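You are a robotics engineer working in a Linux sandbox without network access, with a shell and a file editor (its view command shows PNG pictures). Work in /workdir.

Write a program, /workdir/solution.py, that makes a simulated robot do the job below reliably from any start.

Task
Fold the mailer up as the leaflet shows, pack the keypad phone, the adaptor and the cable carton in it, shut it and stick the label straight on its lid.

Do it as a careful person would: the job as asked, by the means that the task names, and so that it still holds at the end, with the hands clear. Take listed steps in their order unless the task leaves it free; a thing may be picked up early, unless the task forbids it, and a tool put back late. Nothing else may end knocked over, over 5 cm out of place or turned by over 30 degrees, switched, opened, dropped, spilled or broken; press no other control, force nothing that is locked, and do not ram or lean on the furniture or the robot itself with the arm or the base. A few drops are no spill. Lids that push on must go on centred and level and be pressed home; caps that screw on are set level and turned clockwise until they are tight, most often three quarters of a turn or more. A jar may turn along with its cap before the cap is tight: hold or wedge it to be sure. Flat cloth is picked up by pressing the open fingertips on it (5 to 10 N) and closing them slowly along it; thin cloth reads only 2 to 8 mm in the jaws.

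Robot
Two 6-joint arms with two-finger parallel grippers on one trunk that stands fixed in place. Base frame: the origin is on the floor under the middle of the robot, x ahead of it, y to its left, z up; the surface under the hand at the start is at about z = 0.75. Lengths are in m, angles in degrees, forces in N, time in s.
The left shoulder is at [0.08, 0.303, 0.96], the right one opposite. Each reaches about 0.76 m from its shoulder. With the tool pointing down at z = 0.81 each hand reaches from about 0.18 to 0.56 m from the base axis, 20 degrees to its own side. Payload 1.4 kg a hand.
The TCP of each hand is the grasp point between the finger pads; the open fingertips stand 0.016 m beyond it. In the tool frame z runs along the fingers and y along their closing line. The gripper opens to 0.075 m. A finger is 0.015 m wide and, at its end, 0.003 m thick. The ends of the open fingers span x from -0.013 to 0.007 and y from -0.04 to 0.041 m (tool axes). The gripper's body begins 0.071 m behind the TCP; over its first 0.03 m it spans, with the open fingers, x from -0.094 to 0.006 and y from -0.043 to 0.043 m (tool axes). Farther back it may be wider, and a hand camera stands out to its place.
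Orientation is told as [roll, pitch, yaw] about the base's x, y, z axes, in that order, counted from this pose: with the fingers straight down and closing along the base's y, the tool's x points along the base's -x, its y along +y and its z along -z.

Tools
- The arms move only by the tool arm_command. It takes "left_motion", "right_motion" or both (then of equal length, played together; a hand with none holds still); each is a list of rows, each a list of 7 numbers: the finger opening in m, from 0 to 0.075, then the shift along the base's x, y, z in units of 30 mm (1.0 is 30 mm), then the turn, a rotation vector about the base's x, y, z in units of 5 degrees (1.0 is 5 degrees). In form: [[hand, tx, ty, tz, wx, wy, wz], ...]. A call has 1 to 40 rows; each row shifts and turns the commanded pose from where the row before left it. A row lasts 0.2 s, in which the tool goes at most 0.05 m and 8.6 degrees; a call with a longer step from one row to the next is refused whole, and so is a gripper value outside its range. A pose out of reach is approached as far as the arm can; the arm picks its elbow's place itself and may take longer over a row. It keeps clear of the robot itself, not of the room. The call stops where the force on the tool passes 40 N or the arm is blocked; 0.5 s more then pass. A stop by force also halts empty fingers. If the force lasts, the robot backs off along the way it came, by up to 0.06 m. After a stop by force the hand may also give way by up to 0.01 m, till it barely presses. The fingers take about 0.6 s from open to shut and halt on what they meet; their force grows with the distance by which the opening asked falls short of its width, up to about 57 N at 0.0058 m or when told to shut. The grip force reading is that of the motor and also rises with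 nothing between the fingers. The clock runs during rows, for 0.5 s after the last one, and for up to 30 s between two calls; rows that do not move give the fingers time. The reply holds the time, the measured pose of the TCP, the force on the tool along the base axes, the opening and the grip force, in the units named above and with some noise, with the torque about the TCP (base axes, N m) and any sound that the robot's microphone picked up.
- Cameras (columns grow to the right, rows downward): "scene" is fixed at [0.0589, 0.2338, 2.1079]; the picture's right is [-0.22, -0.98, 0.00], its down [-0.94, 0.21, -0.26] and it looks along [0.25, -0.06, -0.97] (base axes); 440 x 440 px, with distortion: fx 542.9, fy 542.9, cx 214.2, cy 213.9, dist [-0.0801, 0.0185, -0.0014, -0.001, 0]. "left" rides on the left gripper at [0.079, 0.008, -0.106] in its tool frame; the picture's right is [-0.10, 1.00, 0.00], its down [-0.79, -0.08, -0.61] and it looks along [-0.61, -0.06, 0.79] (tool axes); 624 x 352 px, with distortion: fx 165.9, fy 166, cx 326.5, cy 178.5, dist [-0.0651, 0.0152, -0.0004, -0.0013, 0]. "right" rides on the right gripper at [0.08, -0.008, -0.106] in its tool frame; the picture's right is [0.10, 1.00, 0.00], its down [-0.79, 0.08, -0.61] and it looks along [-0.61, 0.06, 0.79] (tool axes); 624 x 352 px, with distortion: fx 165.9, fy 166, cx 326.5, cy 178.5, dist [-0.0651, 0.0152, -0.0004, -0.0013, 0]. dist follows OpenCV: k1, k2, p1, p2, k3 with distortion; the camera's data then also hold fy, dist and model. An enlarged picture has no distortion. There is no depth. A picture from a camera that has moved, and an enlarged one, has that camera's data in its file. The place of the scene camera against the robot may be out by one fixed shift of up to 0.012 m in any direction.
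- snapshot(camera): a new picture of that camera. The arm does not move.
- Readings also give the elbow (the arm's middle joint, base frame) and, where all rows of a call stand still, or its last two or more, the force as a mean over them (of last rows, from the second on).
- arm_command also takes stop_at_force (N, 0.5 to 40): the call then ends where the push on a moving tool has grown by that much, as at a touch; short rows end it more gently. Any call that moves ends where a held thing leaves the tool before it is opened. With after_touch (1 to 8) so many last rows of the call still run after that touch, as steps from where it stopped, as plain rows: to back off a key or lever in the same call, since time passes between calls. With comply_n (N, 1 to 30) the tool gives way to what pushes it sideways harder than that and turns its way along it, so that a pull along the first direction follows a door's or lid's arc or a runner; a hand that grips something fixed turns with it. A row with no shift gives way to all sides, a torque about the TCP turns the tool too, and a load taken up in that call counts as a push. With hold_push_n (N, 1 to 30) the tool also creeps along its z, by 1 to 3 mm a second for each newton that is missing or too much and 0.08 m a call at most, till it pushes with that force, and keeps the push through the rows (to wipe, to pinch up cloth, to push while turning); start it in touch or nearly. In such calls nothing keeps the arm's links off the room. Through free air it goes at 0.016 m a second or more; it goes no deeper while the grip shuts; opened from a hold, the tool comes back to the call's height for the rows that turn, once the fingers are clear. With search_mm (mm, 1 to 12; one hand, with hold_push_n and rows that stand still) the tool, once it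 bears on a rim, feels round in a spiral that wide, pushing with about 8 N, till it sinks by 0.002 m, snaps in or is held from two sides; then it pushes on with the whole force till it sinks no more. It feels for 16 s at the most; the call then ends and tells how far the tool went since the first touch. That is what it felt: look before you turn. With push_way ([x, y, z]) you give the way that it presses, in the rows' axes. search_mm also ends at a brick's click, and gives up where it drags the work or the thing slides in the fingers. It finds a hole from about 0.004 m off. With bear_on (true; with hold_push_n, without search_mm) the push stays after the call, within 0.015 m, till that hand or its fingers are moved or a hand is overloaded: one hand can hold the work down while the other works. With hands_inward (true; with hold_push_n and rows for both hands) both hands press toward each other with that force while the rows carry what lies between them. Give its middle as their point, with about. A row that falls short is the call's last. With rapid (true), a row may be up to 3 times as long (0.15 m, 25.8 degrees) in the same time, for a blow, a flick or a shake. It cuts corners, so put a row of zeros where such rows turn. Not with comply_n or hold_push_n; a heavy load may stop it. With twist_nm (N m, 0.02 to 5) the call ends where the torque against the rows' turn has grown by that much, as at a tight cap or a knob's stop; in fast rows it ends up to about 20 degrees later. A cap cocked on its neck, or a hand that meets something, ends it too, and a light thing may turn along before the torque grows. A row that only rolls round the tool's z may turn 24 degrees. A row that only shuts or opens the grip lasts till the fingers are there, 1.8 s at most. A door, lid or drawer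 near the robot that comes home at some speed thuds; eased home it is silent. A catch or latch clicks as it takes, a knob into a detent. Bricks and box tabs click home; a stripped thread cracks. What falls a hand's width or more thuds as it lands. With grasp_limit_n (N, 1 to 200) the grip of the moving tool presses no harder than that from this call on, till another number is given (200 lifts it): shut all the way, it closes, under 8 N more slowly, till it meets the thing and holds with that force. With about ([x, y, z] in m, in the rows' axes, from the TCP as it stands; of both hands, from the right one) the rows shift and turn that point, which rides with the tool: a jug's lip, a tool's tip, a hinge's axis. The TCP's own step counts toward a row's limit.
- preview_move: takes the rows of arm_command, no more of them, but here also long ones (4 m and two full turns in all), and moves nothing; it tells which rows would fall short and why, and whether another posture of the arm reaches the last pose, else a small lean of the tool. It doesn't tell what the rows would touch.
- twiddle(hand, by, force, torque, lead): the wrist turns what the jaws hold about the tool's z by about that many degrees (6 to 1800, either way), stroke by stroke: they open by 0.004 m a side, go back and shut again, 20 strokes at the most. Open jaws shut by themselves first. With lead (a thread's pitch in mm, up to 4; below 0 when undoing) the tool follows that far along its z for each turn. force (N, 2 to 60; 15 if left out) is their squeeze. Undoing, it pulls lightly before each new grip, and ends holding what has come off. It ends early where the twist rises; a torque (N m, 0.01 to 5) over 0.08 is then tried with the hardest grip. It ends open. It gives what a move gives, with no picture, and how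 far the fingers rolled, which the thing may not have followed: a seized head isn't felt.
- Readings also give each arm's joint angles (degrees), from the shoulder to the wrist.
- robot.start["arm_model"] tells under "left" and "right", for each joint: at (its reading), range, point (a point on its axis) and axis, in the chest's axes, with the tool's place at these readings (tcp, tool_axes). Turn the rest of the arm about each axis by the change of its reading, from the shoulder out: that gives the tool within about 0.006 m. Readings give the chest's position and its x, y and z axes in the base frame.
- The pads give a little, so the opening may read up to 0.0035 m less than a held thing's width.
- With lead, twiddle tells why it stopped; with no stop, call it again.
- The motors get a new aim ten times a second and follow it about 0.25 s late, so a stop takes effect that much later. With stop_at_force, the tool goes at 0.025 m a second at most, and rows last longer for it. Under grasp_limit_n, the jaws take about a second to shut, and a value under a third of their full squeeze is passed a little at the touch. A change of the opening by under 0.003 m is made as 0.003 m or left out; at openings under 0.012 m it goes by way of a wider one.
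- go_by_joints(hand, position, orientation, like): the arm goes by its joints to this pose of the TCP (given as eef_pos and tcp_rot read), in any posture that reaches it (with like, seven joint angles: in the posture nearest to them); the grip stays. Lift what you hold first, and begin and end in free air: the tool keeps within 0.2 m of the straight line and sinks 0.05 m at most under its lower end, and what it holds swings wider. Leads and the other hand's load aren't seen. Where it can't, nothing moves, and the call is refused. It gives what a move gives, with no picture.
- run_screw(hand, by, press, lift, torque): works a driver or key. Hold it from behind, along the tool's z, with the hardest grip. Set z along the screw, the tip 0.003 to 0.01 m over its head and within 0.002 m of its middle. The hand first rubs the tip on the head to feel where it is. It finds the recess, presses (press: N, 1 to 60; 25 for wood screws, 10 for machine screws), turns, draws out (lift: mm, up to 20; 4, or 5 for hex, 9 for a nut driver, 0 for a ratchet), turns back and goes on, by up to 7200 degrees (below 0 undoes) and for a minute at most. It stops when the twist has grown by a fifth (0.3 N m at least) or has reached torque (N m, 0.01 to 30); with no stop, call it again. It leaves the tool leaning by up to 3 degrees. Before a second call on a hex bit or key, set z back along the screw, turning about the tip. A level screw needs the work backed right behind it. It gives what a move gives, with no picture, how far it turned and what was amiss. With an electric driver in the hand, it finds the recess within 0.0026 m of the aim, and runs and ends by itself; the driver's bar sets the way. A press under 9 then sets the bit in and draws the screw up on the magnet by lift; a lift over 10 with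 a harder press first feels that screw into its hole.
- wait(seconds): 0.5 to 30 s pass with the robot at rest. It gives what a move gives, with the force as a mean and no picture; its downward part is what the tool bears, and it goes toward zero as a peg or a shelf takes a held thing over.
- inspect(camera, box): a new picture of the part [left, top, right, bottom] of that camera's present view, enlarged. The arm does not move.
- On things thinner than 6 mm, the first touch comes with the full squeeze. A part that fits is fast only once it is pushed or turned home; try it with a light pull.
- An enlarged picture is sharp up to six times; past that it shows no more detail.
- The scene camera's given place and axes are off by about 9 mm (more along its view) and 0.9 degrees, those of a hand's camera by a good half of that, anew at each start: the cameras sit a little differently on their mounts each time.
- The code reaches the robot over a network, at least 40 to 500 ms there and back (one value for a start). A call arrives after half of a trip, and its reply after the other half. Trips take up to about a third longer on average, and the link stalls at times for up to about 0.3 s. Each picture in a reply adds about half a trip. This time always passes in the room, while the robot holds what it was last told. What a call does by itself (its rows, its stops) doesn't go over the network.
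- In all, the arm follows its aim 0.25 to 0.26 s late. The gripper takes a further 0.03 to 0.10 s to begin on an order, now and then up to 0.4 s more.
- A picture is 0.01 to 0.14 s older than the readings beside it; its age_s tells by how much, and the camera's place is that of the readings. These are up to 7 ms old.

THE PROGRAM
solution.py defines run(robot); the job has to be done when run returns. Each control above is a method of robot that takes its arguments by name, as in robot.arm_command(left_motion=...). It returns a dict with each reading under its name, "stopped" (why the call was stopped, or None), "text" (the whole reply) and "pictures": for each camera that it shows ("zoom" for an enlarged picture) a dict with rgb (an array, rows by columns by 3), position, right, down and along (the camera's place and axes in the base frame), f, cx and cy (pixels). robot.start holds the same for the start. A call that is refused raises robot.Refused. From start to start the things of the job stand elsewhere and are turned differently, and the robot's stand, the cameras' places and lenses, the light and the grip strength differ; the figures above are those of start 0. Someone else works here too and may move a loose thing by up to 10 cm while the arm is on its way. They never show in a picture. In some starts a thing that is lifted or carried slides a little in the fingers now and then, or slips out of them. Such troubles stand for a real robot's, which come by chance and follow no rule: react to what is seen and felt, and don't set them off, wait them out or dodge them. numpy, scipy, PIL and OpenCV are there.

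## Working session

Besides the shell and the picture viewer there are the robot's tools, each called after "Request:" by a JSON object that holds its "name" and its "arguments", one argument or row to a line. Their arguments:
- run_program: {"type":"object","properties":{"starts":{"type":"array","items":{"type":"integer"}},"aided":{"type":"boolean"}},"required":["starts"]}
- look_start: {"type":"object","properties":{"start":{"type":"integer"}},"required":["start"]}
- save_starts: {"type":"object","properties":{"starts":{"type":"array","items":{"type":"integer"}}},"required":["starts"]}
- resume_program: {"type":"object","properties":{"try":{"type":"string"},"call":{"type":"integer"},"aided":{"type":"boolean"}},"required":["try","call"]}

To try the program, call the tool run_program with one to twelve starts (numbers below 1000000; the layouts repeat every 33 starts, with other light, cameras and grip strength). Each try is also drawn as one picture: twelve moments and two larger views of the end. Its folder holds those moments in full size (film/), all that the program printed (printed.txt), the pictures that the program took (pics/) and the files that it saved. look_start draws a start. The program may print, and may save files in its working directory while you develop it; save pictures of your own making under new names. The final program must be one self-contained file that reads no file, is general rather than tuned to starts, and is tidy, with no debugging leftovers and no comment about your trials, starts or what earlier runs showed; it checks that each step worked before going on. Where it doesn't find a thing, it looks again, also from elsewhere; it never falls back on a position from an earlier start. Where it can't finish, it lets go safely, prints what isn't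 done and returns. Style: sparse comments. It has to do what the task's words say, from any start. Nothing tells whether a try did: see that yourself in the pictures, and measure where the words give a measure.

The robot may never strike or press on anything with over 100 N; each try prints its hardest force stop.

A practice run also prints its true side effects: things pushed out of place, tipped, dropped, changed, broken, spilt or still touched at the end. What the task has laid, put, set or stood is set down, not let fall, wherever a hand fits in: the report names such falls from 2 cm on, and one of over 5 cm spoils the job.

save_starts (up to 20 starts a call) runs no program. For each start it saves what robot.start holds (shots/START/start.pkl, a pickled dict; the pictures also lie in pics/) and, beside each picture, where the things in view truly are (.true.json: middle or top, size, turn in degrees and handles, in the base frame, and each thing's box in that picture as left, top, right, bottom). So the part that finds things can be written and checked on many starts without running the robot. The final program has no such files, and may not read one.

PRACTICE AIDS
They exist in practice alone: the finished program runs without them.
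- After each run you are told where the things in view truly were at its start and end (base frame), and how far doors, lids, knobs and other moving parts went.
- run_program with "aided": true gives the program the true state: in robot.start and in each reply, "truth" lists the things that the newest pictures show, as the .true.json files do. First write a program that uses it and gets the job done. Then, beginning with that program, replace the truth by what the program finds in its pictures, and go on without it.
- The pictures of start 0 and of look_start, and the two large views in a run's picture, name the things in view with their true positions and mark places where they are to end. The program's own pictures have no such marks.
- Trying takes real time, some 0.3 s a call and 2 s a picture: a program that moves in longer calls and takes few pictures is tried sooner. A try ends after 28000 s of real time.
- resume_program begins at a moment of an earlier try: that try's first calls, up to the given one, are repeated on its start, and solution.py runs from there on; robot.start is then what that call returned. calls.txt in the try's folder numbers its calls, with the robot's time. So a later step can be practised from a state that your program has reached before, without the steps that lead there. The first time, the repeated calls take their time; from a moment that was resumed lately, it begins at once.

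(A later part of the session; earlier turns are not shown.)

```bash
cd /workdir; ls; wc -l src/*.py dev.py; cat build.sh
```

```text
__pycache__
build.sh
dev.py
exp.py
lib.py
pics
runs
shots
solution.py
src
start0
tools
view
   323 src/a_core.py
   234 src/b_see.py
   125 src/c_eyes.py
   143 src/c_map.py
   199 src/c_room.py
   124 src/d_job.py
   240 src/e_fold.py
    76 src/f_shut.py
   182 src/g_pack.py
    77 src/h_label.py
   148 src/z_run.py
   195 dev.py
  2066 total
#!/bin/bash
# build.sh final | build.sh [run# ckptname]
cd /workdir
if [ "$1" = final ]; then cat src/*.py > solution.py; python3 -m py_compile solution.py; exit; fi
python3 - "$@" <<'P'
import sys,glob,base64,zlib,pickle
st=''
if len(sys.argv)>2:
    run=sorted(glob.glob("/workdir/runs/"+(sys.argv[1] if "_" in sys.argv[1] else "%03d_*"%int(sys.argv[1]))))[-1]
    raw=open(run+'/ck_%s.pkl'%sys.argv[2],'rb').read(); st=base64.b64encode(zlib.compress(raw)).decode()
    print('resume',run.split('/')[-1],'call',pickle.loads(raw)[0])
src=''.join(open(f).read() for f in sorted(glob.glob('/workdir/src/*.py')))
open('/workdir/solution.py','w').write(src+open('/workdir/dev.py').read()+'\nSTATE=%r\n'%st+open('/workdir/exp.py').read())
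P
python3 -m py_compile solution.py
```

```bash
cd /workdir; cat src/a_core.py
```

```text
"""Folds a roll-end mailer, packs three things in it, shuts it and labels it.

Lengths are in metres and angles in degrees. The mailer's frame has its origin on the bench under
the middle of the floor panel, u towards the lid, v to the left and z up.
"""
import copy
import itertools

import cv2
import numpy as np
from scipy.ndimage import distance_transform_edt
from scipy.optimize import least_squares
from scipy.sparse import csr_matrix
from scipy.sparse.csgraph import dijkstra
from scipy.spatial import cKDTree
from scipy.spatial.transform import Rotation

BENCH = 0.75
HANDS = ("left", "right")
SIDE = {"left": 1, "right": -1}
OTHER = {"left": "right", "right": "left"}
DOWN = np.diag([-1.0, 1.0, -1.0])
OPEN = 0.075
TIP = 0.016


class Trouble(Exception):
    """A step could not be finished."""


def vec(*a):
    return np.array(a, float)


UP = vec(0, 0, 1)


def unit(a):
    return a / np.linalg.norm(a)


def cross(a, b):
    return vec(a[1] * b[2] - a[2] * b[1], a[2] * b[0] - a[0] * b[2], a[0] * b[1] - a[1] * b[0])


def expm(w):
    return cv2.Rodrigues(np.asarray(w, float))[0]


def logm(R):
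    return Rotation.from_matrix(R).as_rotvec()


def rx(a):
    return expm((np.radians(a), 0, 0))


def ry(a):
    return expm((0, np.radians(a), 0))


def rz(a):
    return expm((0, 0, np.radians(a)))


def sin(a):
    return np.sin(np.radians(a))


def cos(a):
    return np.cos(np.radians(a))


def wrap(a, period=360):
    return (a + period / 2) % period - period / 2


class Pose:
    """A place and orientation of the TCP, the finger opening, and the force and moment that the hand exerts."""

    def __init__(self, p, R, w, load=(0,) * 6):
        self.p, self.R, self.w, self.load = p, R, w, vec(*load)

    def point(self, x=0.0, y=0.0, z=TIP):
        return self.p + self.R @ vec(x, y, z)

    def shifted(self, d):
        return Pose(self.p + d, self.R, self.w, self.load)

    def opened(self, w):
        return Pose(self.p, self.R, w, self.load)

    def pushing(self, force, point=(0, 0, TIP)):
        return Pose(self.p, self.R, self.w, self.load + np.r_[force, cross(self.R @ vec(*point), force)])

    def towards(self, other, s):
        turn = expm(s * logm(other.R @ self.R.T))
        return Pose(self.p + s * (other.p - self.p), turn @ self.R, self.w + s * (other.w - self.w),
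                    self.load + s * (other.load - self.load))


class Frame:
    """A place and heading on the bench."""

    def __init__(self, x, y, yaw):
        self.o, self.yaw, self.R = vec(x, y, BENCH), yaw, rz(yaw)

    @property
    def place(self):
        return vec(*self.o[:2], self.yaw)

    def near(self, other, distance, turn):
        return np.linalg.norm(self.o - other.o) < distance and abs(wrap(self.yaw - other.yaw)) < turn

    def out(self, p):
        return np.asarray(p, float) @ self.R.T + self.o

    def into(self, p):
        return (np.asarray(p, float) - self.o) @ self.R

    def pose(self, p, turn, w, point=(0, 0, TIP), push=(0, 0, 0)):
        """The pose, turned so from pointing down, that puts this point of the tool at p."""
        R = self.R @ turn @ DOWN
        return Pose(self.out(p) - R @ vec(*point), R, w).pushing(self.R @ push, point)

    def swung(self, pose, pivot, turn):
        pivot, turn = self.out(pivot), self.R @ turn @ self.R.T
        return Pose(pivot + turn @ (pose.p - pivot), turn @ pose.R, pose.w, pose.load)


class Arm:
    """Kinematics of one arm, and a linear model of how far it truly lies from its readings."""

    JOINTS = [0, 1, 3, 4, 5, 6]
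    # joint zeros, sag, shift and tilt of the mount, link lengths, then the camera's shift and turn
    MEAN = vec(*[0] * 6, 0.0005, 0.002, 0.007, 0.008, *[0] * 13)
    SPREAD = vec(*[0.012] * 3, *[0.04] * 3, 0.001, 0.002, 0.005, 0.01, *[0.004] * 3, 0.004, 0.004,
                 0.002, 0.002, *[0.004] * 3, *[0.006] * 3)
    STIFFNESS = vec(68, 68, 68, 11, 11, 10)
    FRICTION = np.radians([0.17, 0.72, 0.52, 0.42, 0.33, 0.33])
    DROOP = np.radians([0, 0, -0.28, 0.12, 0, 0])
    REVERSAL = np.radians([0.1, 0.15, 0.15, 0.3, 0.3, 0.3])

    def __init__(self, name, start):
        model = start["arm_model"][name]
        chest = vec(*start["chest position"])
        self.name = name
        self.zero = np.radians(model["at"])[self.JOINTS]
        self.limits = np.radians(model["range"])[self.JOINTS] + (0.04, -0.04)
        self.limits[2, 0] = 0.6
        self.points = np.array(model["point"])[self.JOINTS] + chest
        self.axes = np.array([unit(vec(*model["axis"][j])) for j in self.JOINTS])
        self.tcp = vec(*model["tcp"]) + chest
        self.tool = Rotation.from_matrix(np.array(model["tool_axes"]).T).as_matrix()
        self.errors = self.MEAN.copy()
        self.read(start)
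        self.restart(self.reading.w)

    def restart(self, w):
        """Takes the measured pose for the commanded one, as the robot does after a stop."""
        self.command, self.aim = self.reading.opened(w), self.actual.opened(w)
        self.wanted, self.heading, self.bias = self.q, np.zeros(6), np.zeros(3)

    def read(self, reply):
        n = self.name
        R = Rotation.from_euler("xyz", reply[n + "_tcp_rot"], degrees=True).as_matrix() @ DOWN
        self.reading = Pose(vec(*reply[n + "_eef_pos"]), R, float(np.clip(reply[n + "_width"], 0, OPEN)))
        self.q = np.radians(reply[n + "_joint angles"])[self.JOINTS]
        self.force = vec(*reply[n + "_contact_force"])

    def forward(self, q):
        R, t, axes, points = np.eye(3), np.zeros(3), [], []
        for axis, point, angle in zip(self.axes, self.points, q - self.zero):
            axes.append(R @ axis)
            points.append(R @ point + t)
            turn = expm(axis * angle)
            t = t + R @ (point - turn @ point)
            R = R @ turn
        p, axes, points = R @ self.tcp + t, np.array(axes), np.array(points)
        return p, R @ self.tool, np.vstack([np.cross(axes, p - points).T, axes.T]), points

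    def inverse(self, pose, q, weight=0.2):
        """Joint angles for a pose, and how far they miss it; out of reach, the place goes before the turn."""
        low, high = self.limits.T
        for _ in range(30):
            p, R, J, _ = self.forward(q)
            e = np.r_[pose.p - p, weight * logm(pose.R @ R.T)]
            if np.linalg.norm(e) < 2e-4:
                break
            J[3:] *= weight
            for _ in range(2):
                step = J.T @ np.linalg.solve(J @ J.T + 1e-5 * np.eye(6), e)
                J[:, (q <= low) & (step < 0) | (q >= high) & (step > 0)] = 0
            q = np.clip(q + step / max(1.0, abs(step).max() / 0.4), low, high)
            if abs(step).max() < 1e-3:
                break
        miss = np.linalg.norm(e)
        return (self.inverse(pose, q, 0.03)[0] if miss > 0.002 and weight > 0.1 else q), miss

    def error_terms(self, q):
        """The TCP's shift and turn for one unit of each of the arm's own errors."""
        p, R, J, pts = self.forward(q)
        masses = [(pts[1:3].mean(0), 1.2, 1), (pts[2:4].mean(0), 1.0, 2), (pts[3], 0.8, 3),
                  (p + R @ vec(-0.04, 0, -0.1), 0.7, 5)]
        load = [sum(cross(c - pts[j], (0, 0, -9.8 * m)) @ J[3:, j] for c, m, last in masses if last >= j)
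                for j in range(1, 5)]
        shifts = [np.r_[d, 0, 0, 0] for d in np.eye(3)]
        tilts = [np.r_[cross(a, p - pts[0]), a] for a in np.eye(3)[:2]]
        links = [np.r_[unit(pts[j + 1] - pts[j]), 0, 0, 0] for j in (1, 2)]
        return np.column_stack([J, J[:, 1:5] * load, *shifts, *tilts, *links])

    def corrected(self, pose, q, sign=1):
        e = sign * self.error_terms(q) @ self.errors[:-6]
        return Pose(pose.p + e[:3], expm(e[3:]) @ pose.R, pose.w)

    @property
    def actual(self):
        return self.corrected(self.reading, self.q)

    def reaches(self, *poses):
        q = self.q
        for pose in poses:
            q, miss = self.inverse(pose, q)
            if miss > 0.002:
                return False
        return True

    @property
    def lag(self):
        return self.aim.point() - self.actual.point()

    def lean_in(self, most, axes=(1, 1, 1)):
        """Adds the push that makes up for the lag, up to so many newtons in the soft directions."""
        _, R, J, _ = self.forward(self.q)
        J = J[:3] + np.cross(J[3:].T, TIP * R[:, 2]).T
        give, ways = np.linalg.eigh(J / self.STIFFNESS @ J.T)
        most = np.maximum(most, 0.004 / give)
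        self.bias = ways @ np.clip(self.bias @ ways + 0.75 * (self.lag * axes @ ways) / give, -most, most)

    def rows(self, way):
        """Command rows that lead the soft joints by their friction and by the push that is wanted."""
        q, rows = self.q, []
        for k, pose in enumerate(way):
            q, _ = self.inverse(pose, q)
            q, _ = self.inverse(self.corrected(pose, q, -1), q)
            wanted = q + self.forward(q)[2].T @ pose.pushing(self.bias).load / self.STIFFNESS
            self.heading = np.clip(self.heading + (wanted - self.wanted) / self.REVERSAL, -1, 1)
            self.wanted = wanted
            p, R = self.forward(wanted + self.FRICTION * self.heading + self.DROOP)[:2]
            while True:
                shift, turn = p - self.command.p, logm(R @ self.command.R.T)
                s = 1 / max(1.0, np.linalg.norm(shift) / 0.049, np.linalg.norm(turn) / np.radians(8.5))
                w = float(np.clip(pose.w, 0, OPEN))
                rows.append([w, *(s * shift / 0.03).tolist(), *(s * np.degrees(turn) / 5).tolist()])
                self.command = Pose(self.command.p + s * shift, expm(s * turn) @ self.command.R, w)
                if s == 1 or k < len(way) - 1:
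                    break
        self.aim = way[-1]
        return rows


class Rig:
    """Moves the two arms along paths that are given in true coordinates."""

    def __init__(self, robot):
        self.robot = robot
        self.arm = {h: Arm(h, robot.start) for h in HANDS}
        self.reply = robot.start

    def call(self, **arguments):
        self.reply = self.robot.arm_command(**arguments)
        for arm in self.arm.values():
            arm.read(self.reply)
        return self.reply["stopped"]

    @property
    def slipped(self):
        return "left the tool" in (self.reply.get("stopped") or "")

    def move(self, step=0.02, turn=6.0, rest=0, options=None, **paths):
        """Goes through the poses given for each hand; says whether it got to the end."""
        paths = {h: list(p) if isinstance(p, (list, tuple)) else [p] for h, p in paths.items()}
        ways = {h: [self.arm[h].aim] for h in paths}
        for k in range(max(map(len, paths.values()))):
            legs = {h: (ways[h][-1], p[min(k, len(p) - 1)]) for h, p in paths.items()}
            n = int(np.ceil(max(max(np.linalg.norm(b.p - a.p) / step, abs(b.w - a.w) / max(step, 0.006),
                                    np.degrees(np.linalg.norm(logm(b.R @ a.R.T))) / turn,
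                                    np.linalg.norm(b.load - a.load) / 6, 1)
                                for a, b in legs.values())))
            for h, (a, b) in legs.items():
                ways[h] += [a.towards(b, (i + 1) / n) for i in range(n)]
        rows = {h: self.arm[h].rows(way[1:] + way[-1:] * rest) for h, way in ways.items()}
        length = max(map(len, rows.values()))
        rows = {h: r + [[r[-1][0], 0, 0, 0, 0, 0, 0]] * (length - len(r)) for h, r in rows.items()}
        for i in range(0, length, 40):
            stopped = self.call(**{h + "_motion": r[i:i + 40] for h, r in rows.items()}, **options or {})
            short = [h for h in paths if f"{h} hand out of reach" in self.reply["text"]]
            for h in HANDS if stopped else paths if short and i + 40 < length else short:
                self.arm[h].restart(rows[h][i:i + 40][-1][0] if h in rows else self.arm[h].aim.w)
            if stopped or short:
                return False
        return True

    def follow(self, hand, poses, step=0.01, most=4.0, within=0.002, gate=1.0):
        """Goes through the poses, making up for light loads as they show; says whether it got there."""
        arm = self.arm[hand]
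        for pose in poses:
            for _ in range(4):
                if not self.move(step, **{hand: pose}) and not self.slipped:
                    return False
                lag = np.linalg.norm(arm.lag)
                if pose is poses[-1] and lag < within:
                    return True
                arm.lean_in(most)
                if pose is not poses[-1] and lag < gate:
                    break
        return lag < 3 * within

    def relax(self, hand):
        self.arm[hand].bias = np.zeros(3)

    def nudge(self, hand, shift, step=0.01):
        return self.move(step, **{hand: self.arm[hand].aim.shifted(vec(*shift))})
```

```bash
cd /workdir; cat src/e_fold.py
```

```text
FRONT_CREASE, BACK_CREASE = vec(-0.054, 0, 0.0015), vec(0.054, 0, 0.0015)


class Folder(Job):
    def finger(self, p, turn, w=0.0, side=(1, 0, 0), push=(0, 0, 0)):
        """The pose that puts the end of the pad on that side at p."""
        y = np.sign((turn @ DOWN)[:, 1] @ vec(*side)) * w / 2
        return self.pose(p, turn, w, (0, y, TIP), push)

    def hold(self, hand, u, v, turn, force=20, over=0.07):
        on, arm = self.touch((u, v, Mailer.CARD), turn), self.arm[hand]
        self.rig.move(0.04, 7.5, **{hand: on.shifted(over * UP)})
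        self.rig.move(0.015, **{hand: [on.shifted(0.006 * UP), on, on.pushing(-0.6 * force * UP)]})
        self.rig.move(0.015, **{hand: on.shifted(-arm.lag * UP).pushing(-force * UP)})

    def let_go(self, hand, way=0.09 * UP):
        aim = self.arm[hand].aim
        free = Pose(aim.p, aim.R, aim.w)
        self.rig.relax(hand)
        self.rig.move(0.025, **{hand: [free, free.shifted(0.1 * way), free.shifted(way)]})

    def squeeze(self, hand):
        return self.rig.reply[hand + "_grasp_force"]

    def pry_front(self, u=-0.043):
        """With one finger on the floor and one at the edge, cracks the front crease."""
        def span(angle=0, w=OPEN, far=0, near=0, z=0):
            gap = min(OPEN, w + 0.003)
            pose = self.finger((u, 0.075, Mailer.CARD + z), lean("left", 2.5 - angle, 0, 90), gap, push=-far * UP)
            return pose.pushing(-near * UP, (0, -gap / 2, TIP)).opened(w)

        move, notch = self.rig.move, 0.0032
        move(0.04, 7.5, left=span(z=0.04))
        self.rig.follow("left", [span(z=0.008)], 0.015, 0)
        move(0.01, left=[span(far=3, near=2), span(far=15, near=4)])
        for w in OPEN - notch * np.arange(1, 4):
            move(1, rest=1, left=span(0, w, 15, 4))
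            if self.squeeze("left") > 7.5 and w < 0.07:
                break
        lifts = np.interp(range(0, 36, 4), (0, 8, 16, 32), (0, 3, 4, 2))
        move(1, 5, left=[span(4 * k, w - notch * (1 + k // 5), 19, -lift) for k, lift in enumerate(lifts)])
        held = self.squeeze("left") > 5
        move(1, left=span(32, w - 2 * notch, 2))
        self.rig.relax("left")
        move(1, rest=1, left=span(32, OPEN, z=0.002))
        move(0.02, left=[span(30, z=0.02), span(15, z=0.07)])
        return held

    def on_front(self, hand, angle, w=0.0, reach=0.036, floor=0, v=0.055, roll=18):
        """Fingers astride the front wall, which stands at this angle on a floor raised about the back crease."""
        flat = self.pose(FRONT_CREASE + (-reach, SIDE[hand] * v, 0), lean(hand, 90, roll, 90), w)
        return self.frame.swung(self.frame.swung(flat, FRONT_CREASE, ry(angle)), BACK_CREASE, ry(floor))

    def under_front(self, u, z):
        return self.finger((u, -0.055, z), lean("right", 34, 18, 90), 0.028, (-1, 0, 0))

    def crack_back(self):
        move, follow = self.rig.move, self.rig.follow
        move(0.04, 7.5, right=self.under_front(-0.128, 0.05))
        self.hold("left", 0.088, 0.07, lean("left", -3, 42, 90))
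        follow("right", [self.under_front(-0.128, 0.012)], most=0)
        move(0.005, right=[self.under_front(-0.126, 0.0065), self.under_front(-0.105, 0.0065)])
        follow("right", [self.on_front("right", 45, 0.028, reach) for reach in (0.048, 0.036)], 0.006, 2)
        move(0.008, rest=3, right=self.on_front("right", 45))
        self.rig.relax("right")
        follow("right", [self.on_front("right", 45 - 0.55 * f, floor=f) for f in (12, 25, 40, 55, 70)], within=0.004)
        self.rig.relax("right")
        move(0.012, right=[self.on_front("right", 45 - 0.55 * f, floor=f) for f in (55, 40, 25)])
        self.let_go("left", vec(0, 0.06, 0.09))
        move(0.01, right=[self.on_front("right", 45, floor=12)] + [self.on_front("right", a) for a in (45, 65, 85, 108)])
        move(0.01, right=[self.on_front("right", a) for a in (85, 68, 52)])

    def on_lid(self, angle, w=0.03, v=0.072, behind=0.0015, reach=0.122):
        """Fingers astride the left wing, or shut, with the end of the lower one behind the lid."""
        along, back = vec(cos(angle), 0, sin(angle)), vec(sin(angle), 0, -cos(angle))
        roll = np.interp(angle, (25, 50, 100, 150), (60, 72, 72, 45))
        axis = lean("left", 0, roll, 0, np.interp(angle, (40, 80), (10 + 150 * max(0, self.frame.o[1]), 6)))[:, 2]
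        y = unit(cross(axis, ry(max(0, angle - 90)) @ along if w else ry(min(0, angle - 75)) @ back))
        turn = np.column_stack([cross(y, axis), y, axis])
        p = BACK_CREASE + (0, v, 0) + reach * along + behind * back
        return self.finger(p, turn, w, back) if w else self.pose(p, turn, 0, (0.006, 0, TIP))

    def raise_back(self):
        move, follow = self.rig.move, self.rig.follow
        outside = self.on_lid(21, 0.05, 0.148, 0.012)
        move(0.04, 7.5, left=outside.shifted(0.07 * UP))
        move(0.012, left=[outside, self.on_lid(21, 0.05, 0.115, 0.024), self.on_lid(28, 0.045, 0.09, 0.025)])
        move(0.008, rest=1, right=self.on_front("right", 52, 0.03))
        away = self.on_front("right", 52, 0.03, 0.09)
        move(0.03, right=[away, away.shifted(0.06 * UP)])
        self.hold("right", -0.03, -0.06, lean("right", 24, 33, 90), 14, 0.11)
        move(0.012, left=self.on_lid(32, 0.045, 0.075, 0.015))
        follow("left", [self.on_lid(a, 0.045) for a in (46, 62, 78, 95, 112)], 0.015, within=0.008)
        self.rig.relax("left")
        move(0.02, left=[self.on_lid(a, 0.045) for a in (95, 78, 62, 48)] + [self.on_lid(46, 0.045, 0.15, 0.008)])
        move(0.04, 7.5, left=self.on_lid(44, 0, 0.155, 0.008))
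        self.let_go("right", 0.11 * UP)
        self.hold("right", 0, -0.175, lean("right", 5, 20, 0), 19, 0.11)
        move(0.015, left=[self.on_lid(44, 0, 0.1, 0.022), self.on_lid(60, 0, 0.072, 0.012)])
        sweep = ((78, 0.072, 0.122, 0), (96, 0.06, 0.122, 0), (114, 0.045, 0.122, 1), (130, 0.03, 0.115, 2), (142, 0.03, 0.098, 4),
                 (150, 0.03, 0.088, 7), (153, 0.03, 0.084, 13))
        follow("left", [self.on_lid(a, 0, v, reach=r).pushing(-f * UP) for a, v, r, f in sweep], 0.015, 4, 0.03)
        self.rig.relax("left")
        move(0.02, left=[self.on_lid(a, 0, v, reach=r) for a, v, r in ((148, 0.03, 0.085), (135, 0.04, 0.09), (120, 0.05, 0.1), (100, 0.06, 0.11), (80, 0.07, 0.12))])
        self.let_go("left", self.frame.R @ vec(0, 0.09, 0.02))
        self.let_go("right", 0.12 * UP)
        self.mailer.folds |= {"front": 50, "back": 82}

    def grip(self, hand, angle, w=0.0, reach=0.034):
        return self.on_front(hand, angle, w, reach, v=0.04, roll=32)

    def take_front(self, hand):
        """Pinches the front wall and stands it up, pressing the mailer on the bench."""
        angle, move = self.mailer.folds["front"], self.rig.move
        above = self.grip(hand, angle, 0.034, 0.085)
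        move(0.04, 7.5, **{hand: above.shifted(0.05 * UP)})
        self.rig.follow(hand, [above], 0.02, 0)
        move(0.01, **{hand: self.grip(hand, angle, 0.034)})
        move(0.008, rest=3, **{hand: self.grip(hand, angle)})
        self.stand_front(hand, 84)

    def stand_front(self, hand, angle, force=12):
        self.rig.move(0.01, **{hand: self.grip(hand, angle).pushing(-force * UP)})
        self.mailer.folds["front"] = angle

    def on_panel(self, name, folds, flat, turn):
        """The shut fingers at a point given on the flat blank, carried along with this panel by these folds."""
        R, t = Mailer(self.frame, self.mailer.folds | folds).placements()[name]
        return self.pose(self.frame.into(R @ vec(*flat) + t), turn, 0)

    def fold_ear(self, hand, wall, loose=False):
        name, s = f"{hand} {wall} ear", 1 if wall == "back" else -1

        def at(fold, out=0.041, behind=0.004):
            turn = lean(hand, np.interp(fold, (45, 110), (46, 33)), 22, 90) if wall == "back" else lean(hand, 12, 25, -55)
            give = np.interp(fold, (95, 170), (0, 20 * loose))
            return self.on_panel(name, {name: fold, wall: self.mailer.folds[wall] - give}, (s * 0.088, SIDE[hand] * (0.0922 + out), -behind), turn)

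        first = at(-5, 0.07, 0.018)
        self.rig.move(0.04, 7.5, **{hand: first.shifted(self.frame.R @ vec(-0.02, SIDE[hand] * 0.03, 0.09))})
        self.rig.move(0.015, **{hand: [first, at(-5, 0.043, 0.017)]})
        self.rig.follow(hand, [at(a) for a in (25, 50, 75, 100, 125, 150, 172)], within=0.005)
        self.rig.relax(hand)
        self.rig.move(0.015, **{hand: [at(a) for a in (145, 120, 95, 70)] + [at(65, 0.07, 0.01)]})
        self.rig.move(0.04, **{hand: self.arm[hand].aim.shifted(self.frame.R @ vec(-0.01, SIDE[hand] * 0.02, 0.08))})
        self.mailer.folds[name] = 86

    def stand_back(self, hand="left"):
        move, rest = self.rig.move, self.mailer.folds["back"] - 6
        outside = self.on_lid(rest, 0, 0.16, 0.01)
        move(0.04, 7.5, left=outside.shifted(0.04 * UP))
        move(0.02, left=[outside, self.on_lid(rest, 0, 0.09, 0.02)] + [self.on_lid(a, 0, 0.072) for a in (rest + 12, 85, 96)])
        move(0.02, left=[self.on_lid(78, 0, 0.072, 0.01), self.on_lid(76, 0, 0.165, 0.01)])
        self.mailer.folds["back"] = 82

    def on_side(self, hand, outer, over=0, w=0.0, roll=0, reach=0.04, behind=0.004):
        """The leading fingertip on the inner wall, which is rolled so far over the outer wall."""
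        folds = {f"{hand} outer": outer, f"{hand} top": over / 2, f"{hand} inner": over / 2}
        R, t = Mailer(self.frame, folds).placements()[f"{hand} inner"]
        p = self.frame.into(R @ vec(0, SIDE[hand] * (0.1656 + reach), -behind) + t)
        return self.finger(p, lean(hand, 32, roll), w, (0, -SIDE[hand], 0))

    def raise_side(self, hand):
        move, holder, s = self.rig.move, OTHER[hand], SIDE[hand]
        aim = self.arm[holder].aim
        level = Pose(aim.p, aim.R, aim.w)
        tipped = self.frame.swung(level, (0, -s * 0.11, 0), rx(s * 10))
        outside = self.on_side(hand, 14, roll=45, reach=0.085)
        move(0.04, 7.5, **{hand: outside.shifted(0.07 * UP)})
        move(0.01, **{holder: [level, tipped]})
        move(0.015, **{hand: [outside, self.on_side(hand, 16, roll=48, reach=0.048), self.on_side(hand, 26, roll=55, reach=0.044)]})
        move(0.01, **{holder: [level, level.pushing(-12 * UP)]})
        self.rig.follow(hand, [self.on_side(hand, a, roll=r) for a, r in ((42, 55), (58, 50), (74, 40), (90, 25))], within=0.005)

    def on_wall(self, hand, w=0.0, z=0.015, v=0.0923, push=(0, 0, 0)):
        return self.pose((0.004, SIDE[hand] * v, z), lean(hand, 32), w, push=vec(*push) * (1, SIDE[hand], 1))

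    def roll_side(self, hand):
        move = self.rig.move
        path = [self.on_side(hand, 92, a, w, roll) for a, w, roll in
                ((22, 0, 15), (45, 0.02, 8), (68, 0.045, 4), (90, 0.058, 0), (112, 0.058, 0), (135, 0.058, 0))]
        self.rig.follow(hand, path, most=8, within=0.005)
        move(0.008, **{hand: [self.on_wall(hand, 0.058, 0.03, 0.088, (0, 2, -1)), self.on_wall(hand, 0.056, 0.018, push=(0, 2, -1))]})
        self.rig.relax(hand)
        move(1, rest=3, **{hand: self.on_wall(hand, z=0.018, push=-3 * UP)})
        move(1, rest=4, options={"grasp_limit_n": 8}, **{hand: self.on_wall(hand, z=0.018, push=-6 * UP)})
        move(0.005, rest=4, **{hand: self.on_wall(hand, z=0.014, push=-17 * UP)})
        move(0.005, rest=2, options={"grasp_limit_n": 200}, **{hand: self.on_wall(hand, z=0.012, push=-12 * UP)})
        self.mailer.folds |= {f"{hand} outer": 90, f"{hand} top": 81, f"{hand} inner": 99, f"{hand} front ear": 90, f"{hand} back ear": 90}

    def carry(self, hand, frame):
        """Moves the mailer, held by this hand, to another place."""
        aim, old = self.arm[hand].aim, self.frame
        if old.near(frame, 0.008, 3):
            return
        here = Pose(aim.p, aim.R, aim.w)
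        there = Pose(frame.out(old.into(aim.p)), frame.R @ old.R.T @ aim.R, aim.w)
        self.rig.move(0.015, **{hand: [here, here.shifted(0.008 * UP), there.shifted(0.008 * UP)]})
        self.rig.follow(hand, [there.shifted(0.006 * UP)], most=1)
        self.rig.relax(hand)
        self.rig.move(0.015, **{hand: [there, there.pushing(-12 * UP)]})
        self.mailer.frame = frame
        self.track()

    def on_ears(self, hand, u=0.006, z=0.012, w=0.0, push=(0, 0, 0)):
        return self.pose((u, SIDE[hand] * 0.0922, z), lean(hand, 32), w, push=push)

    def clamp_ears(self, hand):
        """Takes both ears of one side in one light pinch, slides it down till the walls stand, and grips."""
        move = self.rig.move
        move(0.04, 7.5, **{hand: self.on_ears(hand, -0.02, 0.1, 0.036)})
        self.rig.follow(hand, [self.on_ears(hand, 0.0, 0.072, 0.036)], 0.02, 0)
        move(0.012, **{hand: self.on_ears(hand, 0.014, 0.022, 0.036)})
        move(1, rest=6, options={"grasp_limit_n": 6}, **{hand: self.on_ears(hand, 0.014, 0.022)})
        slide = 0.0
        for _ in range(7):
            seen = self.mailer.folds["back"] = self.measure("back")[0].folds["back"]
            if seen > 86.3 or slide > 13:
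                break
            slide += np.clip(0.8 * (87.5 - seen), 1, 4)
            move(0.0015, **{hand: self.on_ears(hand, 0.014 - 0.001 * slide, 0.022 - 0.0013 * slide, push=(-1, 0, -2))})
        move(0.003, rest=3, options={"grasp_limit_n": 200}, **{hand: self.arm[hand].aim})
        move(0.003, **{hand: self.on_ears(hand, 0.014 - 0.001 * slide, 0.022 - 0.0013 * slide, push=-12 * UP)})
        self.mailer.folds |= {"front": 86, "back": 86}

    def take_ears(self, hand):
        move = self.rig.move
        move(0.04, 7.5, **{hand: self.on_ears(hand, -0.02, 0.1, 0.036)})
        self.rig.follow(hand, [self.on_ears(hand, 0.0, 0.072, 0.036)], 0.02, 0)
        move(0.012, **{hand: self.on_ears(hand, w=0.036)})
        move(0.01, rest=3, **{hand: self.on_ears(hand)})
        move(0.01, **{hand: self.on_ears(hand, push=-12 * UP)})

    def release(self, hand, w=0.03):
        aim = self.arm[hand].aim
        self.rig.move(0.01, **{hand: Pose(aim.p, aim.R, aim.w)})
        self.rig.move(0.01, rest=1, **{hand: Pose(aim.p, aim.R, w)})
        self.let_go(hand, -0.09 * aim.R[:, 2] + 0.02 * UP)
```

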